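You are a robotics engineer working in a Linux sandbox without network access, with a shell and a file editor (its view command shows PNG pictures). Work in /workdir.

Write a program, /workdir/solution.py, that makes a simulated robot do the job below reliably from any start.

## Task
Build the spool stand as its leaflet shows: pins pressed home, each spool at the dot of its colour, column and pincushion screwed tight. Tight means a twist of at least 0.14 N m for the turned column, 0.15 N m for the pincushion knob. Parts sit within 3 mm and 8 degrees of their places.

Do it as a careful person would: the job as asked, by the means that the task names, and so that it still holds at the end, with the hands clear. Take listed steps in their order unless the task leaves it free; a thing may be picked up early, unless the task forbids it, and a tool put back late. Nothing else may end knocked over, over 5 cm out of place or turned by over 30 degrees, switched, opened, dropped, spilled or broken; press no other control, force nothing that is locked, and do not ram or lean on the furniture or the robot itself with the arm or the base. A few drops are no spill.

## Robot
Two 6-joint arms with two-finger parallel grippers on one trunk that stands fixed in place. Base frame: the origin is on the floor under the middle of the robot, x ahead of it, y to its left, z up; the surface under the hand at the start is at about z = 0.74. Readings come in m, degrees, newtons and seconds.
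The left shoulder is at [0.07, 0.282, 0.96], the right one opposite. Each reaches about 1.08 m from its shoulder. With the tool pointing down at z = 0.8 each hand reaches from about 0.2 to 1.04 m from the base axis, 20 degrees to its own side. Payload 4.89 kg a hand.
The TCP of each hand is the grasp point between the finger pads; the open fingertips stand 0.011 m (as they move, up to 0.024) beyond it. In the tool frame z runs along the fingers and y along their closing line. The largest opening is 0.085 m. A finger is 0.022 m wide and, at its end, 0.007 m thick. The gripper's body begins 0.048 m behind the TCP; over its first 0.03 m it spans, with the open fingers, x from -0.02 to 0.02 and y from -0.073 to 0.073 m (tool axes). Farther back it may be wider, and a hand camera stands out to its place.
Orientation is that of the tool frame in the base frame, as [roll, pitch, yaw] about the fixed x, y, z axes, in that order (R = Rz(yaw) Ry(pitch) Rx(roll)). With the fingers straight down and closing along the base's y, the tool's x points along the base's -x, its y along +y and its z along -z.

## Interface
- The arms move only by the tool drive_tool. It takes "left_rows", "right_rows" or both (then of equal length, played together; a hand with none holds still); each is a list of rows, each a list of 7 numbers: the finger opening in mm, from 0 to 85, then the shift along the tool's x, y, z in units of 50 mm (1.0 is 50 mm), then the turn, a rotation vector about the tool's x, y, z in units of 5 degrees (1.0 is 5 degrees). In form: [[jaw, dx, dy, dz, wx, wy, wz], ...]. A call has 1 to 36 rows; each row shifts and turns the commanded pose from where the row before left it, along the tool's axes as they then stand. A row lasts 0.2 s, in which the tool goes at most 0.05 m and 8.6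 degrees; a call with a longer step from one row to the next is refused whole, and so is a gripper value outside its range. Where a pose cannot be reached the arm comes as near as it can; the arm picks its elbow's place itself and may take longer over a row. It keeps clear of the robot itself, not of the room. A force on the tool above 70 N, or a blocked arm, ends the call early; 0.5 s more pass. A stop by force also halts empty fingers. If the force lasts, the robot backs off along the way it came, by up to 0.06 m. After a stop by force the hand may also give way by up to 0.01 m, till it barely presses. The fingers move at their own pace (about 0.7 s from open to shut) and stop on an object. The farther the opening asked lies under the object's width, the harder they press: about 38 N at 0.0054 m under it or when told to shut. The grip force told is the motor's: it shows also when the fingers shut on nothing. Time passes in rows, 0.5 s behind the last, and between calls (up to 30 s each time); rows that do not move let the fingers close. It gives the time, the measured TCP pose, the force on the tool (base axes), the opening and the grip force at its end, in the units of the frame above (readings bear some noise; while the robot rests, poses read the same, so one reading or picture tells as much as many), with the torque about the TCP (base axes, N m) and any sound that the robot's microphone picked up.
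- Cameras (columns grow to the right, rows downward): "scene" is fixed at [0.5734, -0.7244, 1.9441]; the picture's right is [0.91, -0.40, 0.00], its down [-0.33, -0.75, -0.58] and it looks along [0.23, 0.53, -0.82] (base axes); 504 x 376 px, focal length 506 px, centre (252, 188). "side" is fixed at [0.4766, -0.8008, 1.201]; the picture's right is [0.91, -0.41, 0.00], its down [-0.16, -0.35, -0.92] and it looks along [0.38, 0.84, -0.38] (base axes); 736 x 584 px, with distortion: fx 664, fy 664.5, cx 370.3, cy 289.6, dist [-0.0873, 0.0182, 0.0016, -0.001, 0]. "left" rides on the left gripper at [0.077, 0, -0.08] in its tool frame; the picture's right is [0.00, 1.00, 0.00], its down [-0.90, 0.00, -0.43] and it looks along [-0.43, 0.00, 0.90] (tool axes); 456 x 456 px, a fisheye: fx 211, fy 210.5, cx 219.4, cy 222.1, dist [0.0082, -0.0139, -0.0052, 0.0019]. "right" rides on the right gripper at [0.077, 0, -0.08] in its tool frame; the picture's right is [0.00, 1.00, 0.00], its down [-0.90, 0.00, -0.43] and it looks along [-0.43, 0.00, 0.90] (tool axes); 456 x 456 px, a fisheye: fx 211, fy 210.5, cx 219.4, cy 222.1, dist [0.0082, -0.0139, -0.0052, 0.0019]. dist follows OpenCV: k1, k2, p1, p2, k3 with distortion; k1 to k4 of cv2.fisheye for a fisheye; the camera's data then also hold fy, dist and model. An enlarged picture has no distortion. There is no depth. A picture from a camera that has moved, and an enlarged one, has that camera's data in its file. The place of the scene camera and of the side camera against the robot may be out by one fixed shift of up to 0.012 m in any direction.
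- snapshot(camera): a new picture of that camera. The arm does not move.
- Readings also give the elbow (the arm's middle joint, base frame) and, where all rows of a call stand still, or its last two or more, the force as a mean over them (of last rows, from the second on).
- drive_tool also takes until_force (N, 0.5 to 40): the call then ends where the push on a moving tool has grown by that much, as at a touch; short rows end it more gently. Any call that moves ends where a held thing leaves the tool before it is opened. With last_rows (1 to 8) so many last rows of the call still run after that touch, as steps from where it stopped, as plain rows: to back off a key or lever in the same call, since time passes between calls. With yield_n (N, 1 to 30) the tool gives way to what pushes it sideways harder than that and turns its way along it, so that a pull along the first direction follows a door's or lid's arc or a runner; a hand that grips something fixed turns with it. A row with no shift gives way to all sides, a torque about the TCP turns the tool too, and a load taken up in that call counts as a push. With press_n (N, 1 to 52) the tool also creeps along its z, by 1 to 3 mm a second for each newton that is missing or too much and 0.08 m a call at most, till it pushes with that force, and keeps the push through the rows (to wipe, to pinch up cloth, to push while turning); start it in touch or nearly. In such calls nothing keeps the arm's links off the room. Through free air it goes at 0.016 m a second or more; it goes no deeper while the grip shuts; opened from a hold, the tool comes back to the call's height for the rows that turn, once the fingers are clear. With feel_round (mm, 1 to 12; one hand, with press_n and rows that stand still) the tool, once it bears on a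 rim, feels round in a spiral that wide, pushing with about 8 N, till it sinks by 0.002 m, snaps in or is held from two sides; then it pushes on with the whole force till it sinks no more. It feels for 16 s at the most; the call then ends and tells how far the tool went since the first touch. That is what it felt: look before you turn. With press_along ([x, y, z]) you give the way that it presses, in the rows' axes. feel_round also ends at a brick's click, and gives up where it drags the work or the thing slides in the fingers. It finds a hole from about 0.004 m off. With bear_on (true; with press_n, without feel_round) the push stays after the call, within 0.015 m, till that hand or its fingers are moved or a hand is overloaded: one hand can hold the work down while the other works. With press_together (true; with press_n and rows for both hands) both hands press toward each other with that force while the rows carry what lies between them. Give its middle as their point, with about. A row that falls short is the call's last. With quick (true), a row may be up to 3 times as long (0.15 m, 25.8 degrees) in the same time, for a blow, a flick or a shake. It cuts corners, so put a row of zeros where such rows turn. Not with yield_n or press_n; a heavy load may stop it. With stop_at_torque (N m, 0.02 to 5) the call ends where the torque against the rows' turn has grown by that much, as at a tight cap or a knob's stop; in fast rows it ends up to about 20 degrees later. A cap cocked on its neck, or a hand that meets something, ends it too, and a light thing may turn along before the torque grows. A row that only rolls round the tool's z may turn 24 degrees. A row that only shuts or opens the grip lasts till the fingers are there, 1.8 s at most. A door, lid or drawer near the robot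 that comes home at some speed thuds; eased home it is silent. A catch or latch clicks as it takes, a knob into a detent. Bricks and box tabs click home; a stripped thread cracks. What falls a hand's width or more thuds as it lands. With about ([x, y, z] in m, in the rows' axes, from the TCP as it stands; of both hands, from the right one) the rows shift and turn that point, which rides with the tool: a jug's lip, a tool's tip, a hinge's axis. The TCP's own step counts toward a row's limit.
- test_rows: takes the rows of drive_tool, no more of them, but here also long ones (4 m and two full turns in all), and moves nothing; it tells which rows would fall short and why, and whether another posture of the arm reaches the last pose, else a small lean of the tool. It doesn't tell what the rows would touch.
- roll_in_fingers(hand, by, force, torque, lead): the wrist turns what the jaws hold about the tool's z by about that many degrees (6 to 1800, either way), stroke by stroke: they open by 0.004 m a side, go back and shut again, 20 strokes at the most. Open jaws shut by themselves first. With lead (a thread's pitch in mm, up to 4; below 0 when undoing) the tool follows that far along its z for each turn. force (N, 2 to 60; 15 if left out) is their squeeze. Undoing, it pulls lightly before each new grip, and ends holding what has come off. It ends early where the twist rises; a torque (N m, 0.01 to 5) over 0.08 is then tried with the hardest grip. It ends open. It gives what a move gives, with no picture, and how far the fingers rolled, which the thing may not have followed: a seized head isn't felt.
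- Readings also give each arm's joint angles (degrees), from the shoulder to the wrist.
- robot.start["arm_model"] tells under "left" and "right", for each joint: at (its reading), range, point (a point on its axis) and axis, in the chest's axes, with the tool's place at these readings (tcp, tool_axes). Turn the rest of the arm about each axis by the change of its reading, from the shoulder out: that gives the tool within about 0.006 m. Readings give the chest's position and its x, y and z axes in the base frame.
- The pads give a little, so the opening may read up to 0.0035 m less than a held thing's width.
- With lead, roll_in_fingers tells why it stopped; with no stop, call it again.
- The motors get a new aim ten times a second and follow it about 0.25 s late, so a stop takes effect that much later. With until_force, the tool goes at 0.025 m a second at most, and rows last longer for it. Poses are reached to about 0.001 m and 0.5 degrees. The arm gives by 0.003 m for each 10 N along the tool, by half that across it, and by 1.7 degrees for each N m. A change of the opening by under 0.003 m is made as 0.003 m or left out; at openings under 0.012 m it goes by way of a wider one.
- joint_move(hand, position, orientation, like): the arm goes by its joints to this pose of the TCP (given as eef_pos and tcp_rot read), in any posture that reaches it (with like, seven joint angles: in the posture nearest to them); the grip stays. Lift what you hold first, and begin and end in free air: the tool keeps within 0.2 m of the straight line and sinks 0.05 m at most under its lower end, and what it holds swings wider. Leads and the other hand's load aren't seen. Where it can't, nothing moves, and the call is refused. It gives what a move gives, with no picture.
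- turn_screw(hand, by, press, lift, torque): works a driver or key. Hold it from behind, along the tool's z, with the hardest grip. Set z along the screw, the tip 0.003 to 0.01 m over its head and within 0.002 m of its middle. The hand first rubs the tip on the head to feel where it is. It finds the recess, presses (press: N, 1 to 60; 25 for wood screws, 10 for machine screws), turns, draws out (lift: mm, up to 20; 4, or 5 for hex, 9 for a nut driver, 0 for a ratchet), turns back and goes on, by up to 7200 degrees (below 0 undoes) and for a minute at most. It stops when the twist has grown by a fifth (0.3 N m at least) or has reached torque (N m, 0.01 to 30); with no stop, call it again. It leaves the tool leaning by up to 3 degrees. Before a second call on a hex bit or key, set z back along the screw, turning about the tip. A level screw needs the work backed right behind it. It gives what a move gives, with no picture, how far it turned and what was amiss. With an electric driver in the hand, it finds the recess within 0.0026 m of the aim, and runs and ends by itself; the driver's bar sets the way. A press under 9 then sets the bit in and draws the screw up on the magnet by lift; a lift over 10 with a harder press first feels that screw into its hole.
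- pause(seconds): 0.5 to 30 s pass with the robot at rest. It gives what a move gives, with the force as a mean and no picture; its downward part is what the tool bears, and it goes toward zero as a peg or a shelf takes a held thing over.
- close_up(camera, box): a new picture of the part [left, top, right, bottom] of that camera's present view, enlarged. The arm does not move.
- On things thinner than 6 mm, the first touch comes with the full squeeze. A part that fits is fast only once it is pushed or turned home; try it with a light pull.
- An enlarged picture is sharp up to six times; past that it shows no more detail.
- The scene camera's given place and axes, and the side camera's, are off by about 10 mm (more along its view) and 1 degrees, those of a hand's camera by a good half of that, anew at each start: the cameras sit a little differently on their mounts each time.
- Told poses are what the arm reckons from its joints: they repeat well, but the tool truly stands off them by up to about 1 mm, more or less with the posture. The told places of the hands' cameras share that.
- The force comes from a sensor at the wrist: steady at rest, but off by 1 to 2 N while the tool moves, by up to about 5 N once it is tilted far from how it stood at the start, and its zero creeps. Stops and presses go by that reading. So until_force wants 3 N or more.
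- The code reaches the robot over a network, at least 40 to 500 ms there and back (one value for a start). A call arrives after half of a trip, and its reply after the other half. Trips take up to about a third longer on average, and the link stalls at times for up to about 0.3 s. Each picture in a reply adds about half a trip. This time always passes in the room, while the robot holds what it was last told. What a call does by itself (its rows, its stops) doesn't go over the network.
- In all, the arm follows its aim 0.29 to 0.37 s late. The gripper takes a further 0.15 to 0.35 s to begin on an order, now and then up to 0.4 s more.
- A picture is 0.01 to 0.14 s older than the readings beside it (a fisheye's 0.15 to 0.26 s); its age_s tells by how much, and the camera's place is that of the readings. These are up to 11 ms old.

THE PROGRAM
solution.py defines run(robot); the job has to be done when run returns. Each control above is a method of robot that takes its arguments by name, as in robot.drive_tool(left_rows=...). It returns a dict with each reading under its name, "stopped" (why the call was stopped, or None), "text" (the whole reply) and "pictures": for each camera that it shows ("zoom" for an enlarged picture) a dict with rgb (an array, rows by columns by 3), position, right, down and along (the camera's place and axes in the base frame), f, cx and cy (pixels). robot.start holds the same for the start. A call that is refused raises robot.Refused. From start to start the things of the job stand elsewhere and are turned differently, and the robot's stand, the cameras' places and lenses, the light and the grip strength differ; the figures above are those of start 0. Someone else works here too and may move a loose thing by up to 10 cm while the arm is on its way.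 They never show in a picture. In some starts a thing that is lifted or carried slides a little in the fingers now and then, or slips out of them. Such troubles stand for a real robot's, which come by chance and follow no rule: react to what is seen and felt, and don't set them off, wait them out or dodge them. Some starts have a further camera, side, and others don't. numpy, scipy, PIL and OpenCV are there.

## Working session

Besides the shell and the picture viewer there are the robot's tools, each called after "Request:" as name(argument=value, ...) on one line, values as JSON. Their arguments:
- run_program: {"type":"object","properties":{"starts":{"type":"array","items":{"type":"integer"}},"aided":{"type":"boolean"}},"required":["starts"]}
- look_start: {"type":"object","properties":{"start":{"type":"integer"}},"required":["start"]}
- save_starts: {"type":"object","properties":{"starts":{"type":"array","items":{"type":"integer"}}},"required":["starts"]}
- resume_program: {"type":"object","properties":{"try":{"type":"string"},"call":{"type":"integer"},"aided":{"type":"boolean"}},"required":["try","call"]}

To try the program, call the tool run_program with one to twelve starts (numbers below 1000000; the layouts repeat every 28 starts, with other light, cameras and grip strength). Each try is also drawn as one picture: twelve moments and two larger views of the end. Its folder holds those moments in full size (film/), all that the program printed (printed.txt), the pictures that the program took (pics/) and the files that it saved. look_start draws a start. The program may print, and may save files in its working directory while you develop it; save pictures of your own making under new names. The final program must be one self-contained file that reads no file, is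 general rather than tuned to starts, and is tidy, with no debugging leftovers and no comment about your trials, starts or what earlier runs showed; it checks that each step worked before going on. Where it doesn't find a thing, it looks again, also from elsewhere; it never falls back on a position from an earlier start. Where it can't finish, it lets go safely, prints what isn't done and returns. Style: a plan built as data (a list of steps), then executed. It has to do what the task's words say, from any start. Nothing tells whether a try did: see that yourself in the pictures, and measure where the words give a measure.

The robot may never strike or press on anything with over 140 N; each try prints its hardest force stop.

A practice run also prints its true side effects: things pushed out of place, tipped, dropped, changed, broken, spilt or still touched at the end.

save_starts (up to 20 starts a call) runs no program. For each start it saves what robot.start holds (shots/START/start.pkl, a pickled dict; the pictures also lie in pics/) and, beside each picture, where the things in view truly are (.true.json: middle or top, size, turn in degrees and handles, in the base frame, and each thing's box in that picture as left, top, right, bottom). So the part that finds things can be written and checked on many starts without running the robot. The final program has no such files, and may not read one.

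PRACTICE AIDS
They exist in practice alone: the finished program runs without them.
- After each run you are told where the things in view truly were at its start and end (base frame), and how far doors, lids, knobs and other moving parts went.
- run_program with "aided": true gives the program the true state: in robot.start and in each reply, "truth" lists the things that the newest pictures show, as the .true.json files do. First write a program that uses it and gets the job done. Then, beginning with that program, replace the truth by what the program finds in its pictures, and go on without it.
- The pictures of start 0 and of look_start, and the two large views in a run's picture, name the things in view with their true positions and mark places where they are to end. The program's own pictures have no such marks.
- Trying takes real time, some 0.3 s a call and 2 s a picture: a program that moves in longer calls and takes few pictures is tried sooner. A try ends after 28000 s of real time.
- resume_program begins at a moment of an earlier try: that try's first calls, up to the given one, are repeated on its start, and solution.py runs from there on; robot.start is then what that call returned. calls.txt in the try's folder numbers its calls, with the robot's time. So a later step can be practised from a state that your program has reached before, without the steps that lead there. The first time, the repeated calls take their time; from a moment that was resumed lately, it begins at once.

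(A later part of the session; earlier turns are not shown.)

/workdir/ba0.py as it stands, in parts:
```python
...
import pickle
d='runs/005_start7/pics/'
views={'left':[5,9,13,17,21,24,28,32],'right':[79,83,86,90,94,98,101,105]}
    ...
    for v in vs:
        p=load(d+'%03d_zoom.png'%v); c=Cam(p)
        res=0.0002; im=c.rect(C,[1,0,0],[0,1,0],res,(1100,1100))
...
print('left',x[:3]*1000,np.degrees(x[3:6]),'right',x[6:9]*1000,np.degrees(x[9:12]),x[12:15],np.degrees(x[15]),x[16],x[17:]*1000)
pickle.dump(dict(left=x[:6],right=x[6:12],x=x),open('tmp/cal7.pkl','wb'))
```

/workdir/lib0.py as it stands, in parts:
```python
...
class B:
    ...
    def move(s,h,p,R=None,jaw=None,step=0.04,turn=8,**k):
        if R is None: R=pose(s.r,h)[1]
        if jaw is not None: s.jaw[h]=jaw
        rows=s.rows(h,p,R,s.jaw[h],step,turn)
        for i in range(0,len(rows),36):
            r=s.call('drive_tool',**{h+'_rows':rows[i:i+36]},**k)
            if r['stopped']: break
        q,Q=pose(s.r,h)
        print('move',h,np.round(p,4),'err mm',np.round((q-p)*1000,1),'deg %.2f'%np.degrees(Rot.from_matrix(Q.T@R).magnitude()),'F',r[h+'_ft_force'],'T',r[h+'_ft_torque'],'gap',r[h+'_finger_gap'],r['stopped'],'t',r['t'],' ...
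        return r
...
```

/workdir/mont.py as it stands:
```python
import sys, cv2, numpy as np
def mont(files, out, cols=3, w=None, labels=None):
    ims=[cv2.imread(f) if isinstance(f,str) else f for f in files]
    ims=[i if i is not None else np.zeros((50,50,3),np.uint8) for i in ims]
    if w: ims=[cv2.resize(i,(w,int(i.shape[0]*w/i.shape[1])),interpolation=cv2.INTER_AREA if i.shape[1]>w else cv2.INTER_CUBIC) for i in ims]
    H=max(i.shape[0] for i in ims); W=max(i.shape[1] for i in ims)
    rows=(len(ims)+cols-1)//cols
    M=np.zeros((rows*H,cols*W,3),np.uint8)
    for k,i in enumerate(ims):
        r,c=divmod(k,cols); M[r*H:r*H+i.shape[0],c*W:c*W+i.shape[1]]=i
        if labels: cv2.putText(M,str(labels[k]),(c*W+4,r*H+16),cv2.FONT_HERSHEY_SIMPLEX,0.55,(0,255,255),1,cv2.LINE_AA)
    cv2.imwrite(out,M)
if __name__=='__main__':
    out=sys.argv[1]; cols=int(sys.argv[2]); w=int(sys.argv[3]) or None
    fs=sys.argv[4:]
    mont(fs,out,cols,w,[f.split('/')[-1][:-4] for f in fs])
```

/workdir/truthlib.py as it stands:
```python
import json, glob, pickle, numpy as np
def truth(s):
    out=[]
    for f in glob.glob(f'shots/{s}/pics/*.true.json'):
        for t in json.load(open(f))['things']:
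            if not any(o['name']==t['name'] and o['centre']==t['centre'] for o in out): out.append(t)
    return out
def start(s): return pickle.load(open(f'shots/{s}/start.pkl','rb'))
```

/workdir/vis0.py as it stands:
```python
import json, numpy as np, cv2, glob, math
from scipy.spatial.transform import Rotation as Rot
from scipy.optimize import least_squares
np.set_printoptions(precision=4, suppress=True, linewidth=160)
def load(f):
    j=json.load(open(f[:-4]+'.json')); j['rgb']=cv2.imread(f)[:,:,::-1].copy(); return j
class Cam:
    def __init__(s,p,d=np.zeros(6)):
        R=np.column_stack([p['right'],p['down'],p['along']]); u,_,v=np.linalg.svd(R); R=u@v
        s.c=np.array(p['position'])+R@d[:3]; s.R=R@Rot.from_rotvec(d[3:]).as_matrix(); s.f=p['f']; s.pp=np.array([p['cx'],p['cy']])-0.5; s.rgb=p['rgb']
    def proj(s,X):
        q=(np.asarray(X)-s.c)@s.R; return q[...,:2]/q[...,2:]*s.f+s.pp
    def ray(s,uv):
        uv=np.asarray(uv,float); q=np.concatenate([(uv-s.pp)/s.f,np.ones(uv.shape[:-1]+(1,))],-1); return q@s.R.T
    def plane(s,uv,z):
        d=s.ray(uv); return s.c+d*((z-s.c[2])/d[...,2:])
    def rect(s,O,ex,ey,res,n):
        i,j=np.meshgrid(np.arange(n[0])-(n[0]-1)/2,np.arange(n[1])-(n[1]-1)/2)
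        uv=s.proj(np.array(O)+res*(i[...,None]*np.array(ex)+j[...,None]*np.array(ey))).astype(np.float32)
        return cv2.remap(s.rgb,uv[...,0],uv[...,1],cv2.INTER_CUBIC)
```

View /workdir/tmp/a.png

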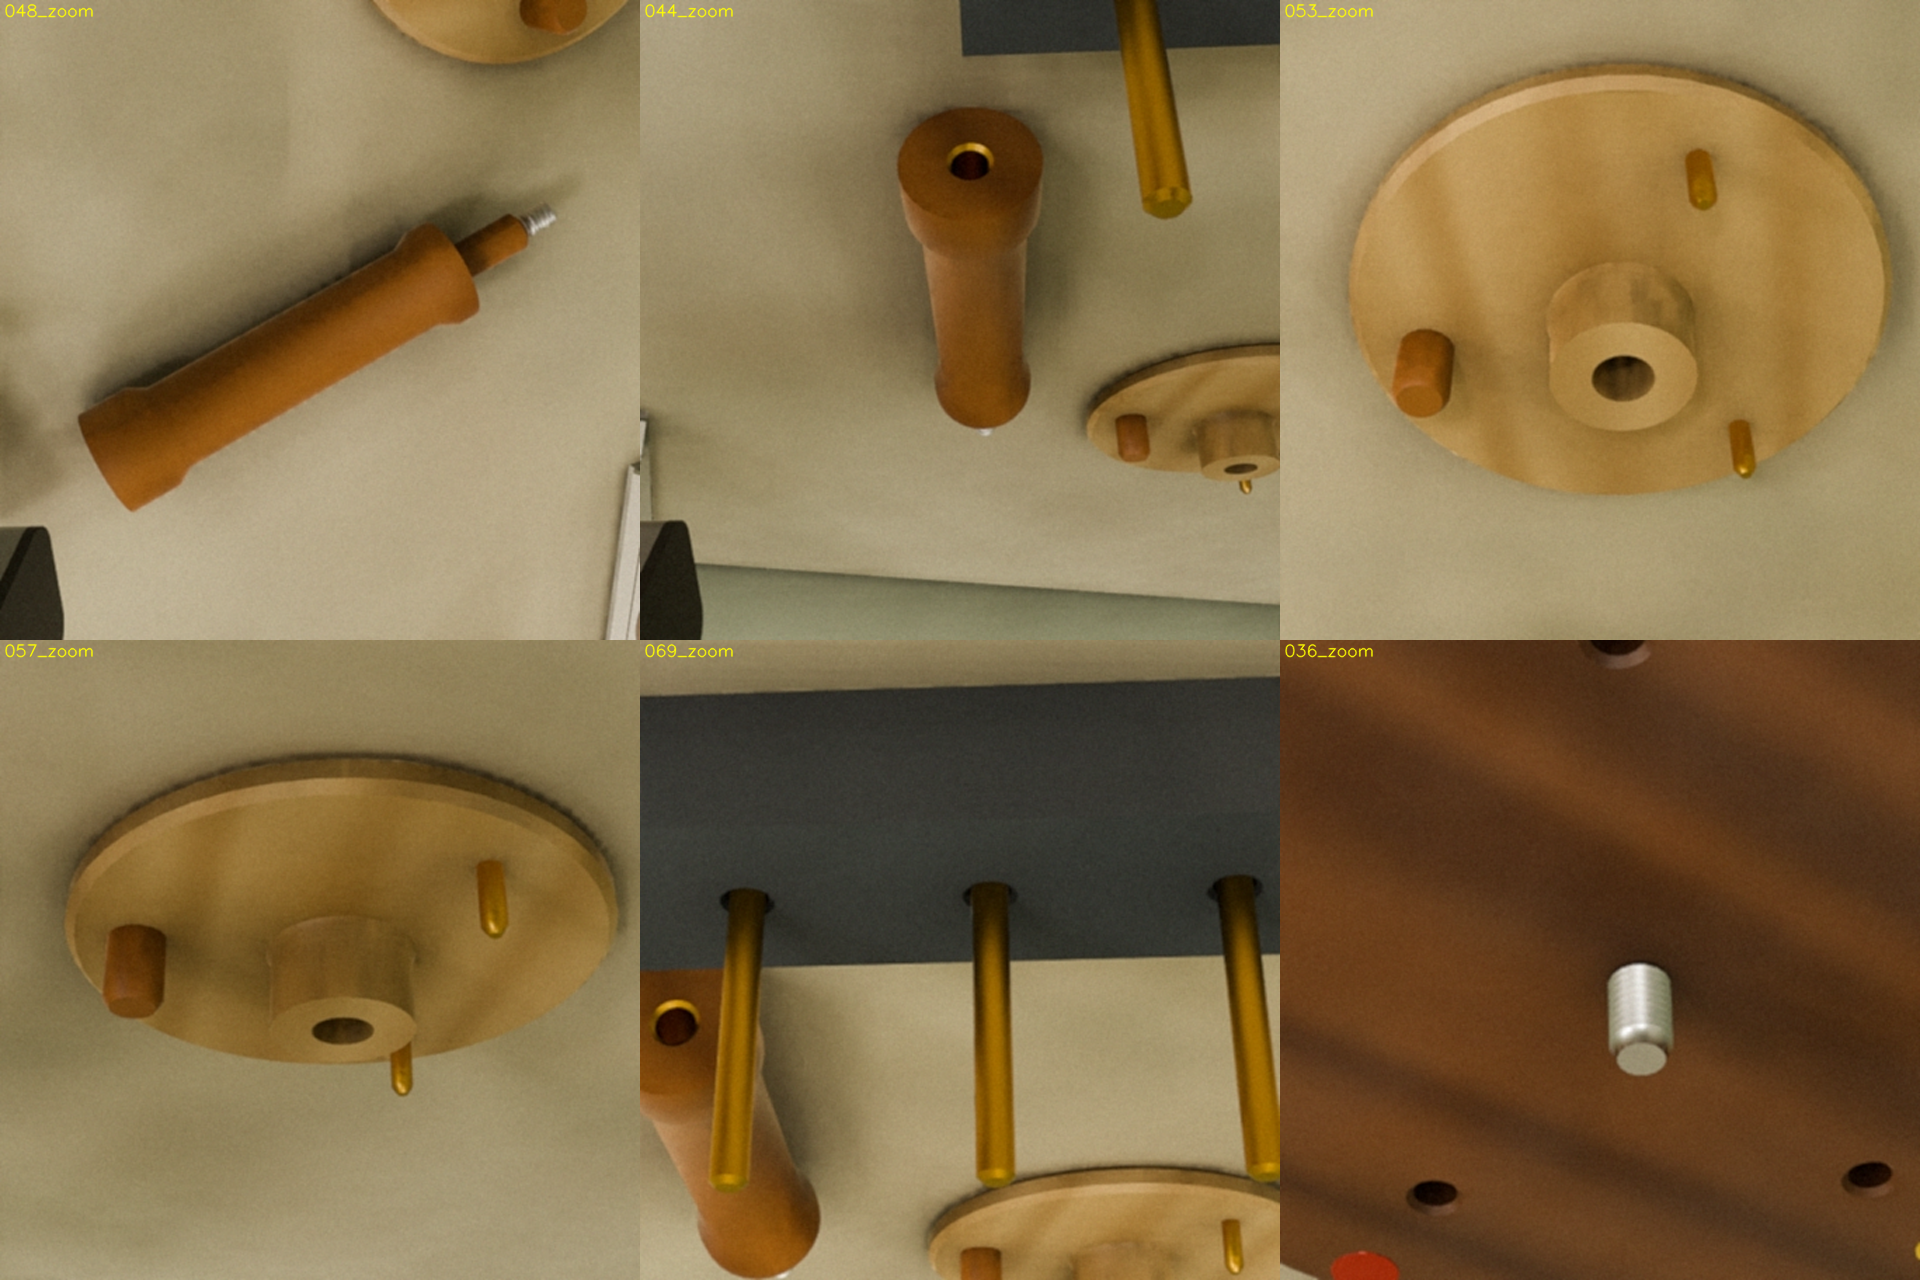

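```bash
cd /workdir; cat > meas.py <<'EOF'
from vis0 import *
import pickle
from mont import mont
cal=pickle.load(open('tmp/cal7.pkl','rb'))
d='runs/005_start7/pics/'
def elev(v,h,X,res,n,axis=(0,0,1)):
    c=Cam(load(d+'%03d_zoom.png'%v),cal[h]); X=np.array(X,float)+(cal['x'][17:20] if h=='right' else 0); a=np.array(axis,float)
    e=np.cross(a,c.c-X); e/=np.linalg.norm(e)
    im=c.rect(X,e,-a,res,n)[:,:,::-1].copy()
    im=np.clip((im.astype(float)-im.mean())*1.3+128,0,255).astype(np.uint8)
    for k in range(-100,101):
        y=int(round((n[1]-1)/2-k*0.001/res)); x=int(round((n[0]-1)/2+k*0.001/res))
        if k%5==0:
            im[max(0,y):y+1,::6]=(255,0,0) ; im[::6,max(0,x):x+1]=(255,0,0)
            cv2.putText(im,str(k),(2,y+4),0,0.4,(0,0,0)); cv2.putText(im,str(k),(x-6,12),0,0.4,(0,0,0))
    return im
ims=[elev(113,'right',[0.951,-0.024,0.76],0.0001,(620,620)),elev(121,'right',[0.785,-0.202,0.765],0.0001,(620,620)),elev(129,'right',[0.793,-0.269,0.75],0.00006,(620,620)),
 elev(137,'right',[0.601,-0.186,0.745],0.00005,(620,620)),elev(57,'left',[0.968,0.326,0.75],0.0002,(620,620)),elev(36,'left',[0.7112,0.0012,0.769],0.00005,(620,620))]
mont(ims,'tmp/a.png',3)
a=np.radians(24); im=elev(48,'left',[0.913,0.195,0.756],0.0001,(420,1700),(np.cos(a),np.sin(a),0)); cv2.imwrite('tmp/b.png',np.rot90(im,-1))
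EOF
python3 meas.py
```

```text
(no output)
```

View /workdir/tmp/a.png

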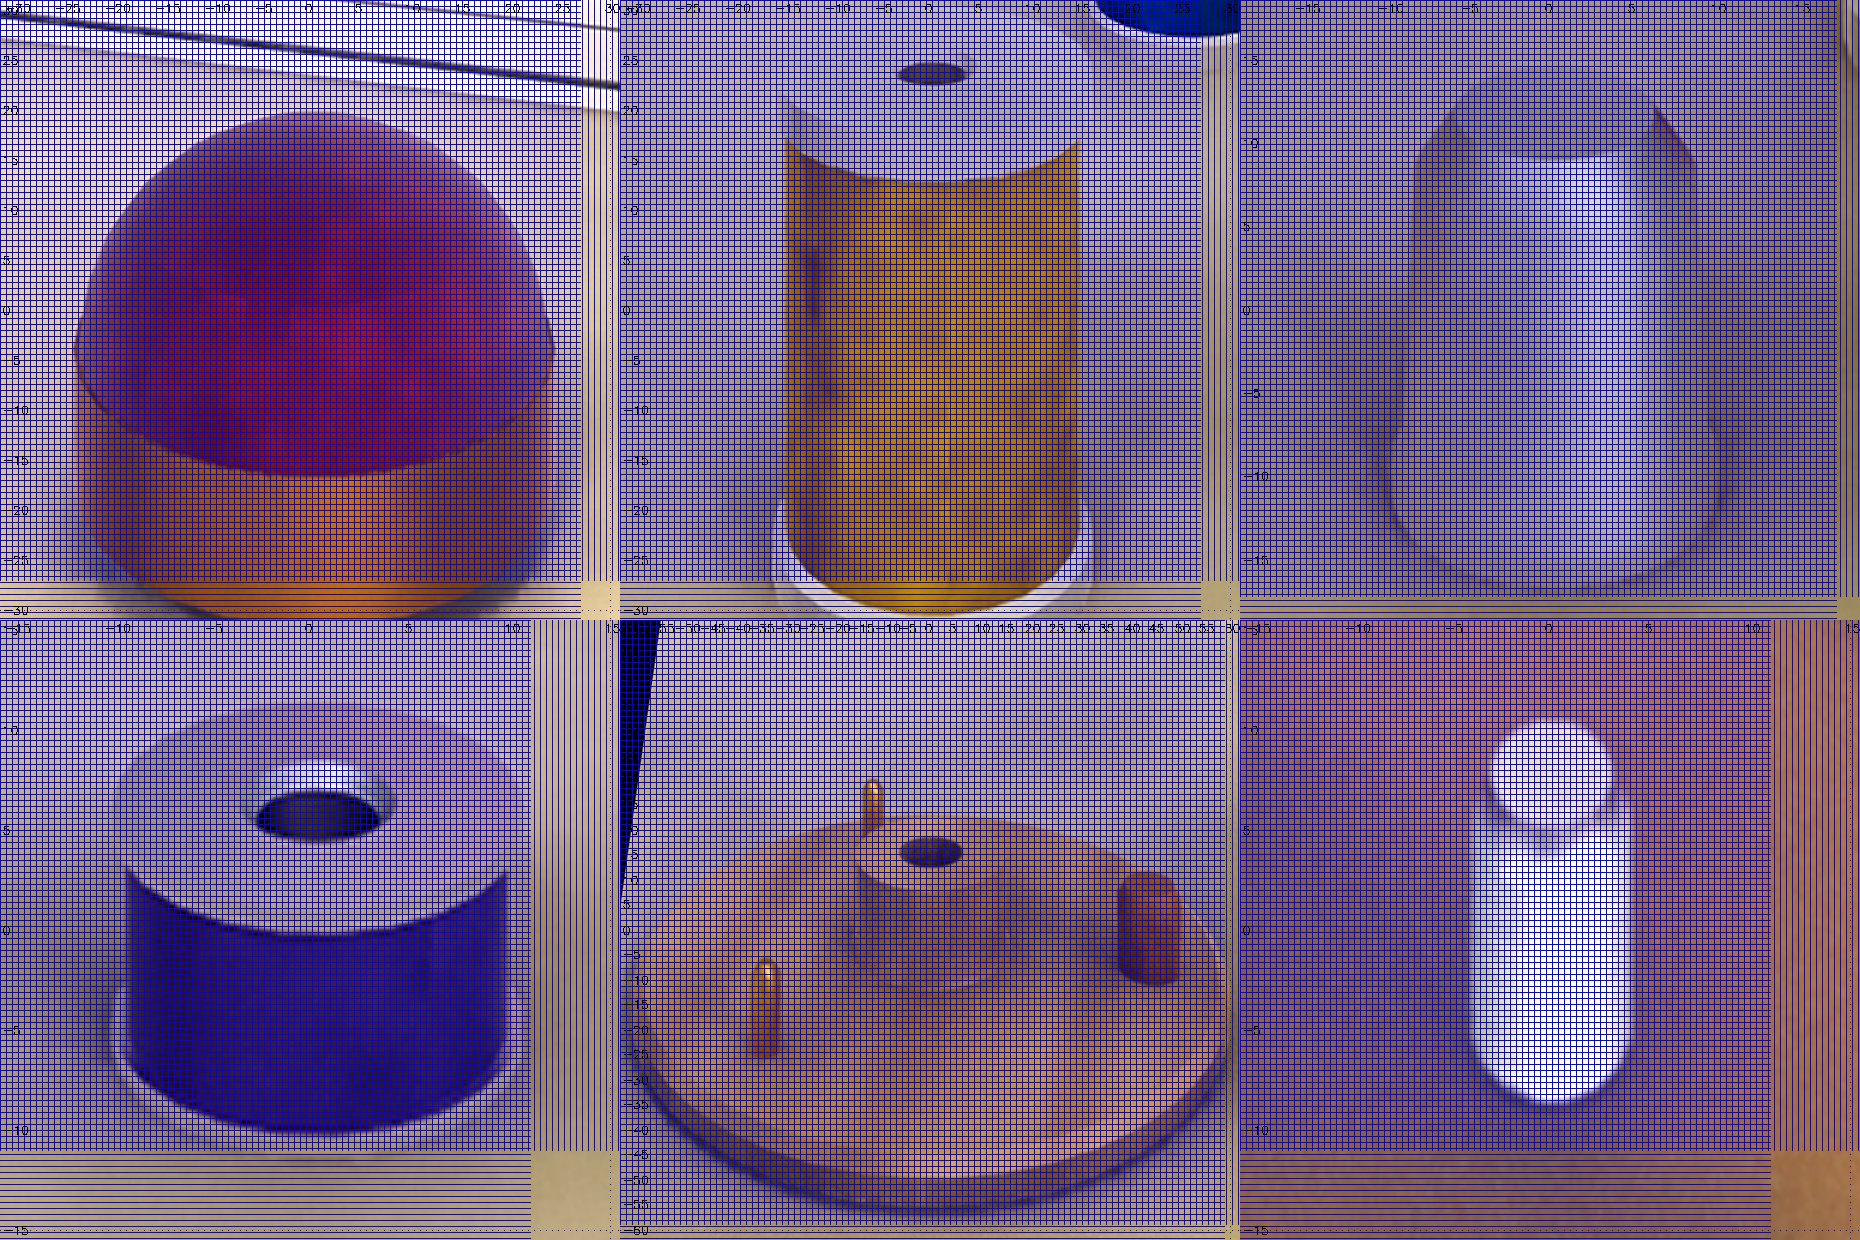

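View /workdir/tmp/b.png

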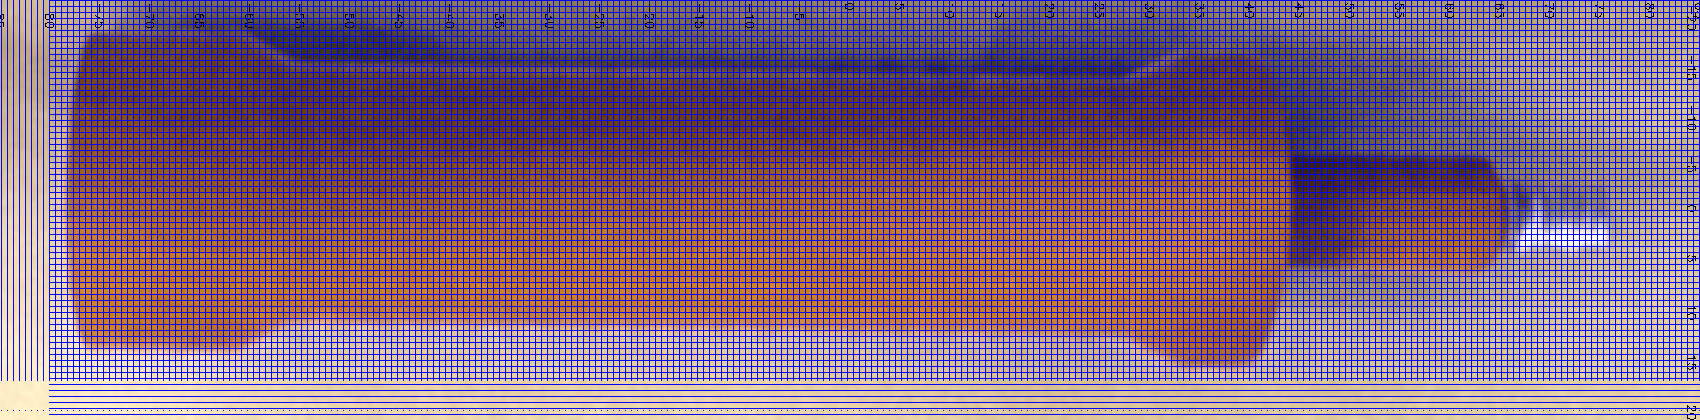

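```bash
cd /workdir; cat > fit0.py <<'EOF'
from vis0 import *
import pickle
from mont import mont
class Solid:
    def __init__(s,outline,rings=(),bore=None,at=(0,0)):
        s.o=np.array(outline,float)/1000; s.rings=np.array(rings,float).reshape(-1,2)/1000
        s.bore=None if bore is None else np.array(bore,float)/1000; s.at=np.array([*at,0])/1000
    def inside(s,P,m=0.0002):
        P=P-s.at; r=np.hypot(P[...,0],P[...,1]); z=P[...,2]
        ok=(z>s.o[0,0]+m)&(z<s.o[-1,0]-m)&(r<np.interp(z,s.o[:,0],s.o[:,1])-m)
        if s.bore is not None: ok&=r>np.interp(z,s.bore[:,0],s.bore[:,1])+m
        return ok
    def contour(s,eye,n=48,m=8):
        e=eye-s.at; Ps=[];Ts=[]
        for z,r in s.rings:
            a=(np.arange(n)+0.5)*2*np.pi/n
            Ps.append(np.stack([r*np.cos(a),r*np.sin(a),z+0*a],1)); Ts.append(np.stack([-np.sin(a),np.cos(a),0*a],1))
        rho,phi=np.hypot(e[0],e[1]),np.arctan2(e[1],e[0])
        for (z0,r0),(z1,r1) in zip(s.o[:-1],s.o[1:]):
            k=(r1-r0)/max(z1-z0,1e-6); mm=m if len(s.o)<14 else 2; t=(np.arange(mm)+0.5)/mm; z=z0+t*(z1-z0); r=r0+t*(r1-r0)
            c=(r+k*(e[2]-z))/rho; bad=np.abs(c)>=1
            for sg in(1,-1):
                a=phi+sg*np.arccos(np.clip(c,-1,1)); P=np.stack([r*np.cos(a),r*np.sin(a),z],1)
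                T=np.cross(np.stack([np.cos(a),np.sin(a),-k+0*a],1),e-P); T[bad]=0
                Ps.append(P); Ts.append(T/(np.linalg.norm(T,axis=1,keepdims=True)+1e-12))
        return np.concatenate(Ps)+s.at,np.concatenate(Ts)
STEPS=np.cumsum(np.linspace(0.0005,0.004,50))
def feats(sol,c,R,t,vis=True):
    eye=(c.c-t)@R; PT=[s.contour(eye) for s in sol]; P=np.concatenate([p for p,_ in PT]); T=np.concatenate([p for _,p in PT])
    uv=c.proj(P@R.T+t)
    if not vis: return uv
    ok=np.linalg.norm(T,axis=1)>0.5
    D=eye-P; D/=np.linalg.norm(D,axis=1,keepdims=True); Q=P[:,None]+D[:,None]*STEPS[:,None]
    for s in sol: ok&=~s.inside(Q).any(1)
    tt=c.proj((P+1e-4*T)@R.T+t)-uv; tt/=np.linalg.norm(tt,axis=1,keepdims=True)+1e-12
    ok&=(uv>4).all(1)&(uv<451).all(1)
    return uv,np.stack([-tt[:,1],tt[:,0]],1),ok
def edges(c,uv,n,L):
    if not hasattr(c,'sm'): c.sm=cv2.GaussianBlur(c.rgb.astype(np.float32),(0,0),1.0)
    s=np.arange(-L,L+0.01,0.25); pr=0; t=np.stack([n[:,1],-n[:,0]],1)
    for k in(-2,0,2):
        q=(uv[:,None]+n[:,None]*s[:,None]+k*t[:,None]).astype(np.float32); pr=pr+cv2.remap(c.sm,q[...,0],q[...,1],cv2.INTER_CUBIC)/3
    g=np.linalg.norm(np.gradient(pr,0.25,axis=1),axis=-1); g=cv2.GaussianBlur(g,(7,1),1.5)
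    pk=np.zeros_like(g); pk[:,1:-1]=np.where((g[:,1:-1]>=g[:,2:])&(g[:,1:-1]>g[:,:-2]),g[:,1:-1],0)
    i=np.argmax(np.sqrt(pk)*np.exp(-0.5*(s/(0.6*L))**2),1); j=np.arange(len(i))
    return s[i],pk[j,i]
def fit(build,x0,sig,cams,Ls=(8,6,5,4,3,3,2,2,2)):
    x=np.array(x0,float); x0=x.copy(); sig=np.array(sig,float)
    for L in Ls:
        J=[];r=[];w=[]
        for c in cams:
            uv,n,ok=feats(*build(x)[:1],c,*build(x)[1:]); d,g=edges(c,uv[ok],n[ok],L)
            Jc=[]
            for k in range(len(x)):
                y=x.copy(); y[k]+=sig[k]*0.01; b=build(y); Jc.append(((feats(b[0],c,b[1],b[2],False)-uv)*n).sum(1)[ok]/0.01)
            J.append(np.array(Jc).T); r.append(d); w.append(g/(g+4))
        J=np.concatenate(J); r=np.concatenate(r); w0=np.concatenate(w); dx=np.zeros(len(x))
        for it in range(5):
            w=w0/(1+((r-J@dx)/(L/4))**2)
            dx=np.linalg.solve(J.T@(J*w[:,None])+np.eye(len(x))*2,J.T@(w*r)-2*(x-x0)/sig)
        x=x+dx*sig
    return x,np.mean((np.abs(r)<1)&(w0>0.2))
def draw(build,x,cams,k=2):
    out=[]
    for c in cams:
        im=cv2.resize(c.rgb[:,:,::-1],None,fx=k,fy=k,interpolation=cv2.INTER_CUBIC); b=build(x); uv,n,ok=feats(b[0],c,b[1],b[2])
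        for p in uv[ok]: cv2.circle(im,tuple(np.round((p+0.5)*k-0.5).astype(int)),1,(255,255,0),-1)
        out.append(im)
    return out
if __name__=='__main__':
    cal=pickle.load(open('tmp/cal7.pkl','rb')); d='runs/005_start7/pics/'
    cams=lambda h,*vs:[Cam(load(d+'%03d_zoom.png'%v),cal[h]) for v in vs]
    I=np.eye(3); ims=[]
    def go(name,build,P,cs,show=(0,1)):
        names=list(P); x,q=fit(lambda x:build(**dict(zip(names,x))),[P[k][0] for k in names],[P[k][1] for k in names],cs)
        print(name,round(q,2),{k:round(float(v),2) for k,v in zip(names,x)})
        ims.extend(draw(lambda x:build(**dict(zip(names,x))),x,[cs[i] for i in show],1.4))
    T=lambda x,y,z:np.array([x,y,z])/1000
    def knob(x,y,r,z0,z1,rd,H):
        a=np.linspace(0,np.pi/2,30)[:-1]
        return [Solid([(z0,r),(z1,r)]+[(z1+0.01+(H-z1)*np.sin(t),rd*np.cos(t)) for t in a],[(z0,r),(z1,r)])],I,T(x,y,740.4)
    go('knob',knob,dict(x=(952.1,1),y=(-23.4,1),r=(24,1),z0=(2,1),z1=(15,1),rd=(23.5,1),H=(37.5,1)),cams('right',110,113),(1,))
    def spool(x,y,r,rt,f,H,rh,ch): return [Solid([(0,r),(f,r),(f+.01,rt),(H-f-.01,rt),(H-f,r),(H,r)],[(0,r),(f,r),(f+0.1,rt),(H-f,r),(H,r),(H,rh+ch),(H-ch,rh)],[(H-ch,rh),(H,rh+ch)])],I,T(x,y,740.4)
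    go('spool',spool,dict(x=(786,1),y=(-201.4,1),r=(16,1),rt=(14.8,1),f=(4,1),H=(50,1),rh=(3.4,.5),ch=(1,.5)),cams('right',118,121),(1,))
    def thim(x,y,r,z1,r1,z2,r2,H,r3): return [Solid([(0,r),(z1,r1),(z2,r2),(H,r3)],[(0,r),(z2,r2),(H,r3)])],I,T(x,y,740.4)
    go('thimble',thim,dict(x=(794,1),y=(-268.4,1),r=(9.7,1),z1=(3,1),r1=(9.3,1),z2=(19,1),r2=(8.3,1),H=(23,1),r3=(5.7,1)),cams('right',126,129),(0,1))
    go('bobbin',spool,dict(x=(602.2,1),y=(-185.4,1),r=(10.3,1),rt=(9.5,1),f=(0.9,.3),H=(11.7,1),rh=(3.1,.5),ch=(0.9,.5)),cams('right',134,137),(1,))
    def deck(x,y,yaw,r,t,c,rh,H,rb,R1,rp,hp,R2,rq,hq,a1,a2):
        S=[Solid([(0,r),(t-c,r),(t,r-c),(t+.01,rh),(H,rh)],[(0,r),(t-c,r),(t,r-c),(t+.1,rh),(H,rh),(H,rb)],[(0,rb),(H,rb)])]
        for a in(a1,a2): S.append(Solid([(t,rp),(hp-3,rp),(hp,rp*0.45)],[(t+.1,rp),(hp,rp*.45)],at=(R1*np.cos(np.radians(a)),R1*np.sin(np.radians(a)))))
        S.append(Solid([(t,rq),(hq-2,rq),(hq,rq-1.5)],[(t+.1,rq),(hq-2,rq),(hq,rq-1.5)],at=(R2,0)))
        return S,Rot.from_euler('z',yaw,degrees=True).as_matrix(),T(x,y,740)
    cs=cams('left',53,57,61); C=np.array([0.968,0.326,0.746])
    for uv in ((1424,358),(1698,165),(1740,430)):
        X=cs[0].plane(np.array([uv[0]-1280,uv[1]])*456/640,0.7465)-C; print(np.hypot(*X[:2]),np.degrees(np.arctan2(X[1],X[0])))
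    go('deck',deck,dict(x=(968,1),y=(326,1),yaw=(-80,1),r=(58,1),t=(6,1),c=(1.5,1),rh=(14.5,1),H=(26,1),rb=(6.2,1),R1=(42,1),rp=(2.4,.3),hp=(21,1),R2=(42,1),rq=(5.5,.5),hq=(21,1),a1=(120,1),a2=(240,1)),cs,(0,2))
    def col(x,y,yaw,r,z1,z2,rs,z3,z4,z5,z6,r6,rg,z7,rt,H):
        R=Rot.from_euler('yz',[90,yaw],degrees=True).as_matrix()
        return [Solid([(0,r),(z1,r),(z2,rs),(z3,rs),(z4,r),(z5,r),(z6,r6),(z6+.01,rg),(z7,rg),(z7+1,rt),(H,rt)],[(0,r),(z5,r),(z6,r6),(z7,rg),(H,rt-.5)])],R,T(x,y,756)-0.076*R[:,2]
    go('col',col,dict(x=(913,1),y=(195,1),yaw=(24.5,1),r=(16,.3),z1=(16,1),z2=(20,1),rs=(13,1),z3=(104,1),z4=(110,1),z5=(115,1),z6=(118,1),r6=(14.5,1),rg=(5.5,1),z7=(140,1),rt=(3.8,1),H=(152,1)),cams('left',41,48),(1,))
    def pins(r,H,c,zt,**k): return [Solid([(zt,r),(H-c,r),(H,r-c)],[(H-c,r),(H,r-c),(zt+.1,4.3)],at=(k['x%d'%i],k['y%d'%i])) for i in range(3)],I,T(0,0,740)
    go('pins',pins,dict(r=(3,.3),H=(76,1),c=(1,.3),zt=(30,2),x0=(746,1),y0=(239,1),x1=(761,1),y1=(202,1),x2=(776,1),y2=(165,1)),cams('left',66,69,74),(0,))
    def base(x,y,yaw,Rh,rh,ch,rs,H,c):
        S=[Solid([(24,rs),(H-c,rs),(H,rs-c)],[(24.1,rs),(H,rs-c)])]
        for i in range(5): a=i*2*np.pi/5; S.append(Solid([(20,6),(24,6)][:0]+[(23,0),(23.5,0)],[(24,rh+ch)],at=(Rh*np.cos(a),Rh*np.sin(a))))
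        return S,Rot.from_euler('z',yaw,degrees=True).as_matrix(),T(x,y,739.9)
    go('base',base,dict(x=(711.2,.1),y=(1.2,.1),yaw=(-32.7,.1),Rh=(53,2),rh=(3,.01),ch=(.7,.5),rs=(4,.5),H=(37,1),c=(1,.5)),cams('left',5,9,28,36),(3,))
    mont(ims,'tmp/a.png',4,480)
EOF
python3 fit0.py
```

```text
knob 0.65 {'x': 952.13, 'y': -23.85, 'r': 23.49, 'z0': 0.78, 'z1': 15.84, 'rd': 23.79, 'H': 37.63}
spool 0.76 {'x': 786.48, 'y': -201.64, 'r': 15.94, 'rt': 14.64, 'f': 4.11, 'H': 49.25, 'rh': 3.48, 'ch': 1.02}
thimble 0.76 {'x': 793.84, 'y': -268.83, 'r': 9.97, 'z1': 3.55, 'r1': 9.23, 'z2': 18.66, 'r2': 8.41, 'H': 22.04, 'r3': 5.95}
bobbin 0.73 {'x': 602.26, 'y': -185.64, 'r': 10.32, 'rt': 9.57, 'f': 0.87, 'H': 11.33, 'rh': 3.03, 'ch': 0.92}
0.04492693920826524 -75.46517938353335
0.0408619976513192 159.3879197686085
0.044946606546505036 38.51648397873717
deck 0.83 {'x': 968.23, 'y': 325.78, 'yaw': -79.77, 'r': 57.74, 't': 7.53, 'c': 2.0, 'rh': 14.95, 'H': 25.53, 'rb': 6.29, 'R1': 42.81, 'rp': 2.55, 'hp': 22.61, 'R2': 42.83, 'rq': 6.08, 'hq': 23.49, 'a1': 120.03, 'a2': 240.08}
col 0.82 {'x': 912.58, 'y': 195.49, 'yaw': 22.89, 'r': 15.57, 'z1': 15.24, 'z2': 20.19, 'rs': 12.4, 'z3': 103.8, 'z4': 110.11, 'z5': 115.28, 'z6': 116.12, 'r6': 14.02, 'rg': 5.57, 'z7': 139.75, 'rt': 3.19, 'H': 151.35}
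pins 0.67 {'r': 2.93, 'H': 75.75, 'c': 1.04, 'zt': 29.08, 'x0': 745.48, 'y0': 239.16, 'x1': 760.69, 'y1': 202.28, 'x2': 775.86, 'y2': 165.55}
base 0.58 {'x': 711.08, 'y': 1.12, 'yaw': -32.64, 'Rh': 53.47, 'rh': 3.0, 'ch': 0.21, 'rs': 3.97, 'H': 37.09, 'c': 1.02}
```

View /workdir/tmp/a.png

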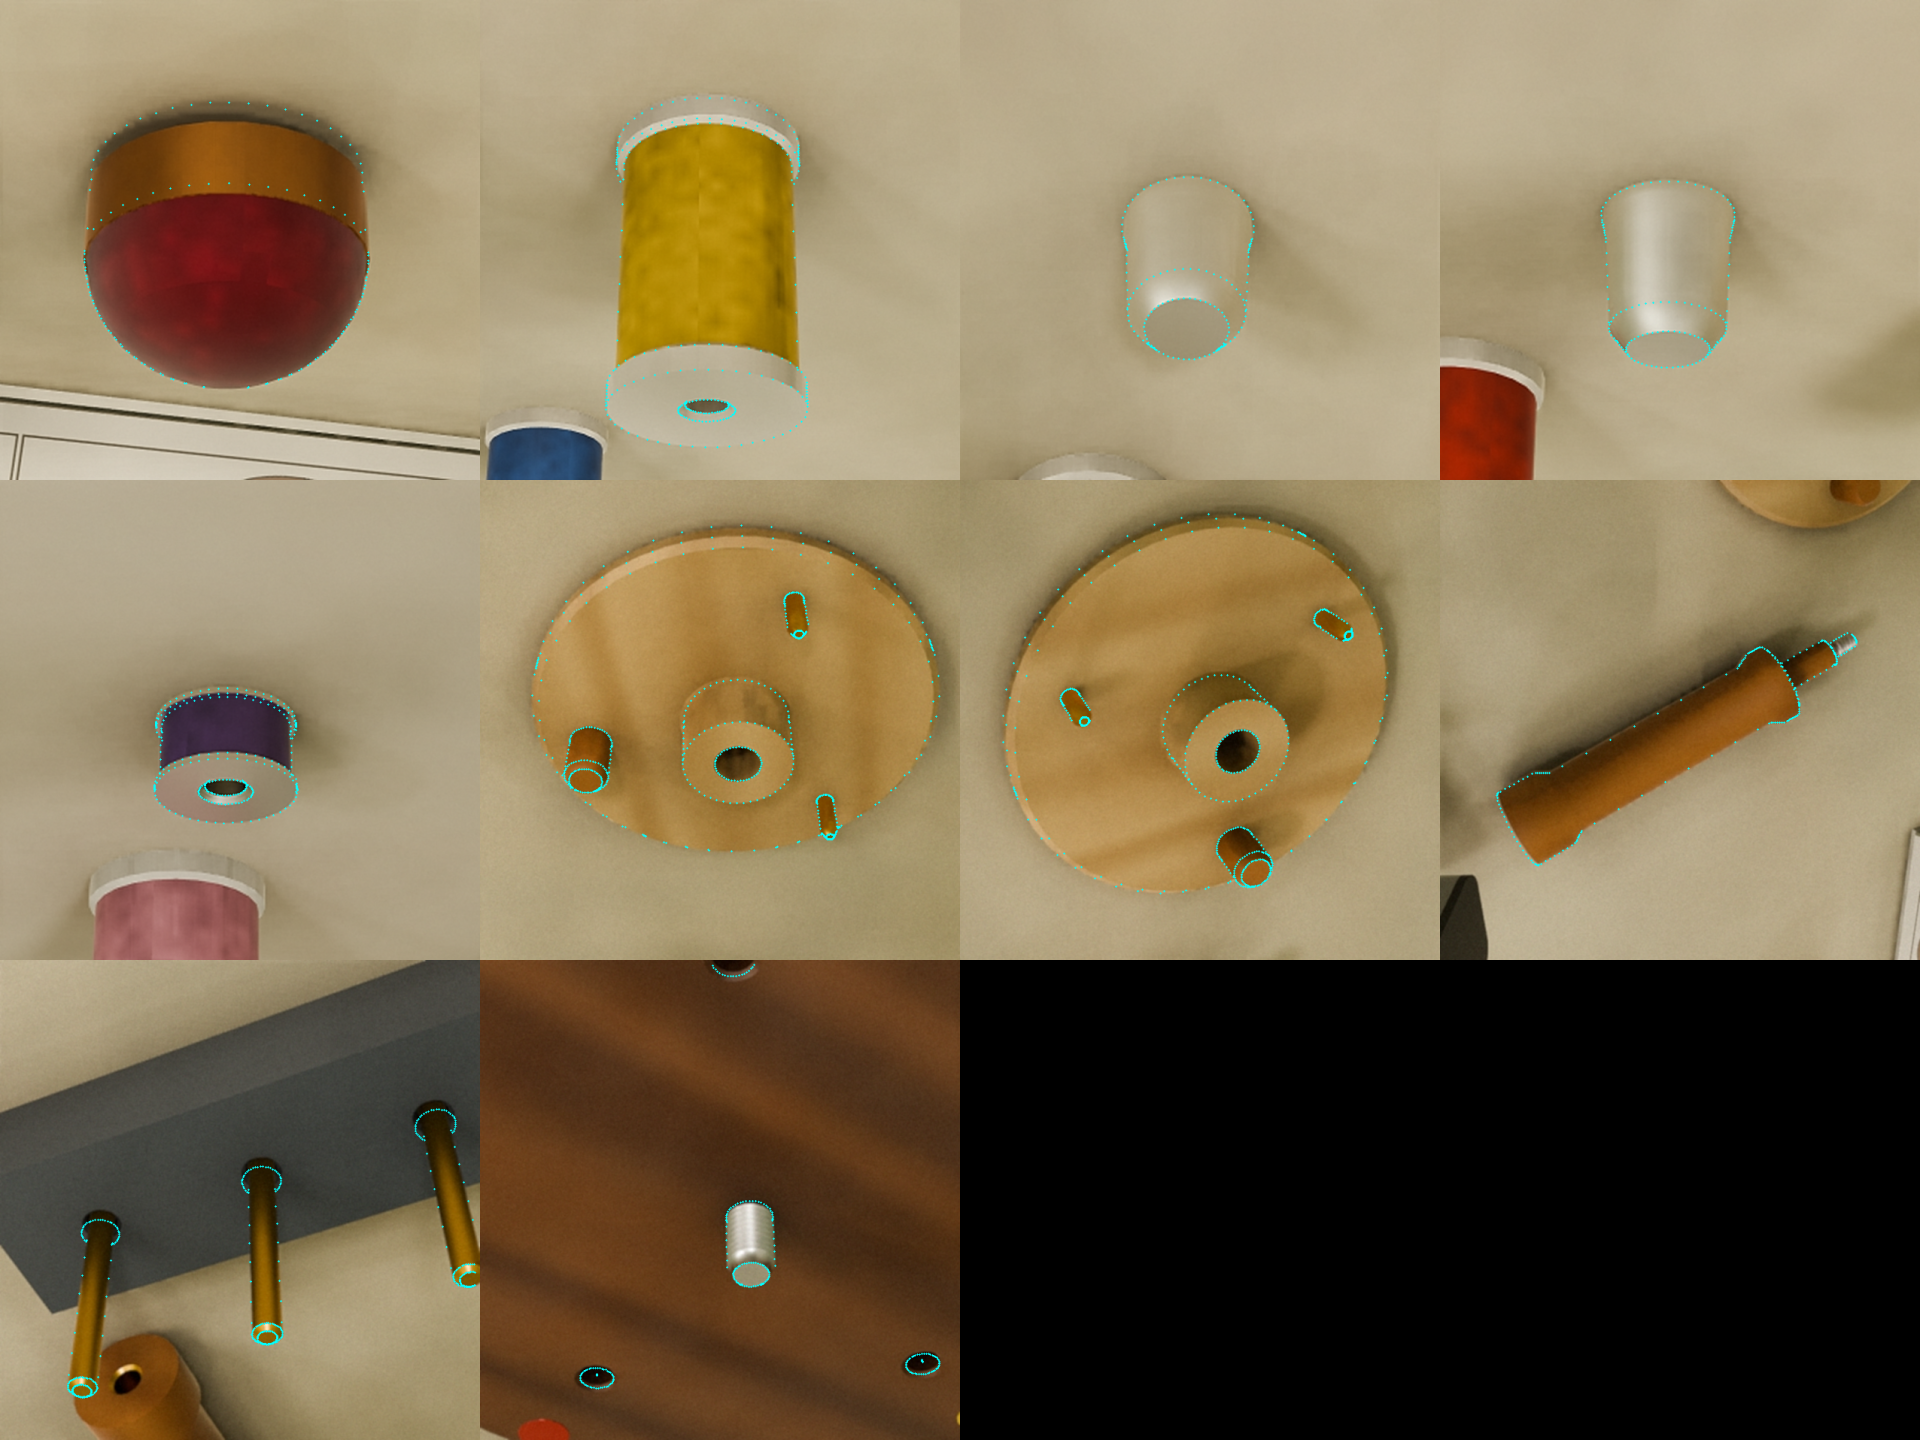

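```bash
cd /workdir; python3 - <<'EOF'
import re
s=open('fit0.py').read()
s=s.replace("z0=(2,1),z1=(15,1),rd=(23.5,1)","z0=(4.5,1),z1=(17.5,1),rd=(23.8,1)").replace("zt=(30,2)","zt=(26,2)").replace("Rh=(53,2),rh=(3,.01),ch=(.7,.5)","Rh=(54,.5),rh=(3.1,.3),ch=(.9,.3)").replace("Solid([(20,6),(24,6)][:0]+[(23,0),(23.5,0)],[(24,rh+ch)],","Solid([(20,7),(24,7)],[(24,rh+ch),(24-ch,rh)],[(24-ch,rh),(24,rh+ch)],")
open('fit0.py','w').write(s)
EOF
python3 fit0.py | grep -E "knob|pins|base"
cat > rect.py <<'EOF'
from vis0 import *
from truthlib import *
from mont import mont
ims=[]
for s in (0,2,8,11,12,16,23,26):
    c=Cam(start(s)['pictures']['scene']); im=c.rect([0.9,0,0.74],[0,-1,0],[-1,0,0],0.003,(480,330))[:,:,::-1].copy()
    for x in np.arange(0.5,1.35,0.1):
        y=int(164.5-(x-0.9)/0.003); im[y,::4]=(255,0,0); cv2.putText(im,'%.1f'%x,(450,y),0,0.35,(255,0,0))
    for y in np.arange(-0.6,0.7,0.2):
        x=int(239.5-y/0.003); im[::4,x]=(255,0,0); cv2.putText(im,'%.1f'%y,(x,325),0,0.35,(255,0,0))
    ims.append(im)
mont(ims,'tmp/b.png',4,None,(0,2,8,11,12,16,23,26))
EOF
python3 rect.py
```

```text
knob 0.9 {'x': 952.06, 'y': -23.89, 'r': 23.83, 'z0': 4.71, 'z1': 17.77, 'rd': 23.24, 'H': 37.43}
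pins 0.77 {'r': 2.93, 'H': 75.74, 'c': 1.04, 'zt': 25.77, 'x0': 745.49, 'y0': 239.14, 'x1': 760.7, 'y1': 202.26, 'x2': 775.88, 'y2': 165.5}
base 0.64 {'x': 710.86, 'y': 1.07, 'yaw': -32.69, 'Rh': 53.66, 'rh': 3.1, 'ch': 0.42, 'rs': 3.86, 'H': 37.27, 'c': 0.92}
```

View /workdir/tmp/b.png

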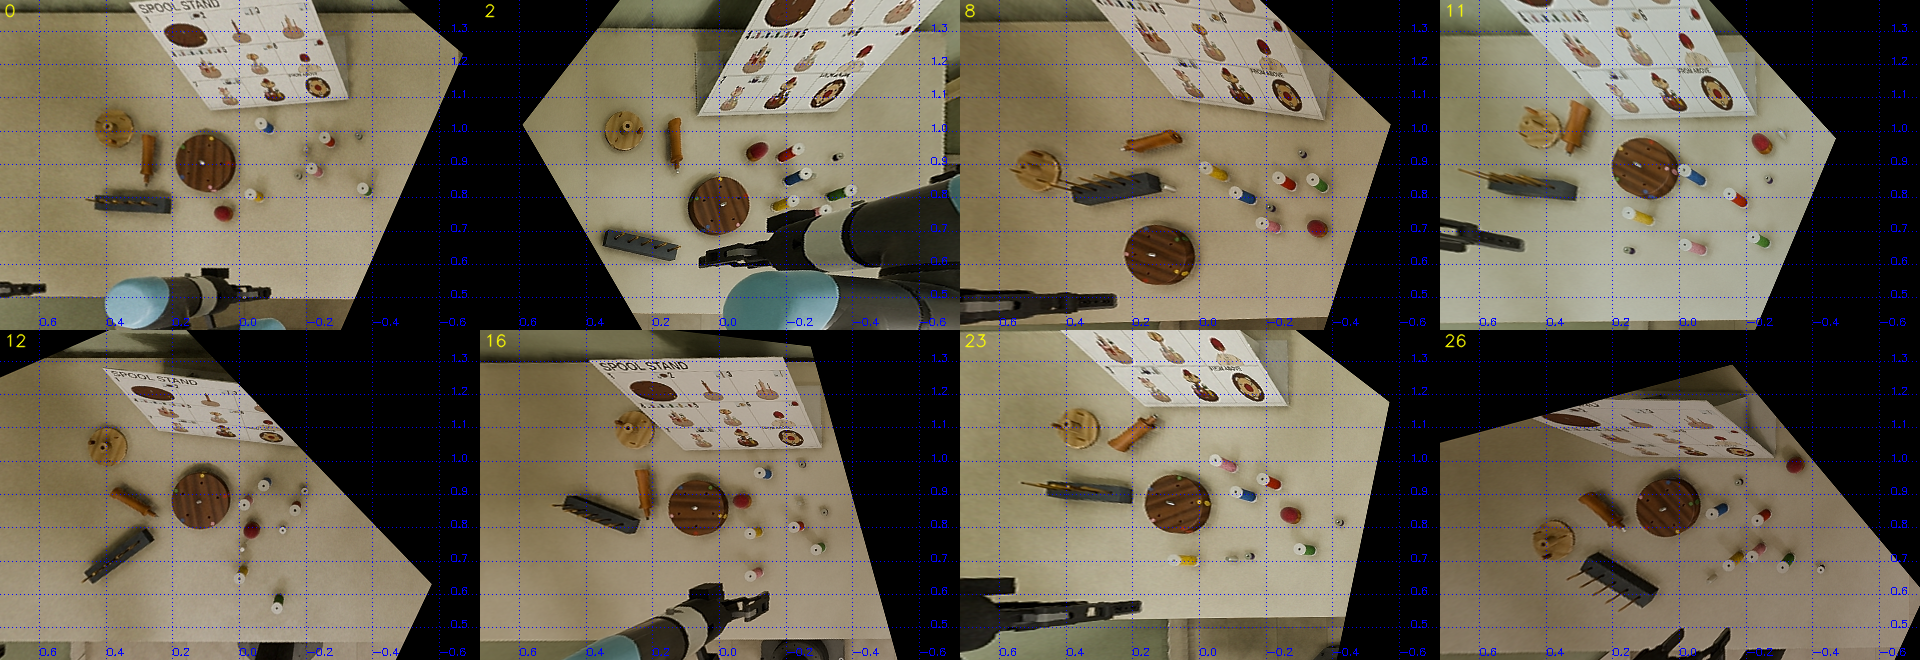

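```bash
cd /workdir; cat > meas2.py <<'EOF'
from vis0 import *
from mont import mont
def grid(im,res,step=10):
    n=im.shape[1],im.shape[0]; im=np.clip(255*(im/255.)**0.6,0,255).astype(np.uint8)
    for k in range(-300,301,step):
        y=int(round((n[1]-1)/2-k*0.001/res)); x=int(round((n[0]-1)/2+k*0.001/res))
        if 0<=y<n[1]: im[y,::5]=(255,0,0); cv2.putText(im,str(k),(2,y+4),0,0.35,(0,0,255))
        if 0<=x<n[0]: im[::5,x]=(255,0,0); (k%20==0) and cv2.putText(im,str(k),(x-6,12),0,0.35,(0,0,255))
    return im
if __name__=='__main__':
    d='runs/004_start0/pics/'
    a=Cam(load(d+'013_zoom.png')).rect([0.5282,-0.1868,1.062+0.06],[1,0,0],[0,0,-1],0.0004,(620,560))[:,:,::-1].copy()
    b=Cam(load(d+'015_zoom.png')).rect([0.6,0.2,0.9+0.06],[1,0,0],[0,0,-1],0.0004,(620,560))[:,:,::-1].copy()
    mont([grid(a,0.0004),grid(b,0.0004)],'tmp/a.png',2)
EOF
python3 meas2.py
```

```text
(no output)
```

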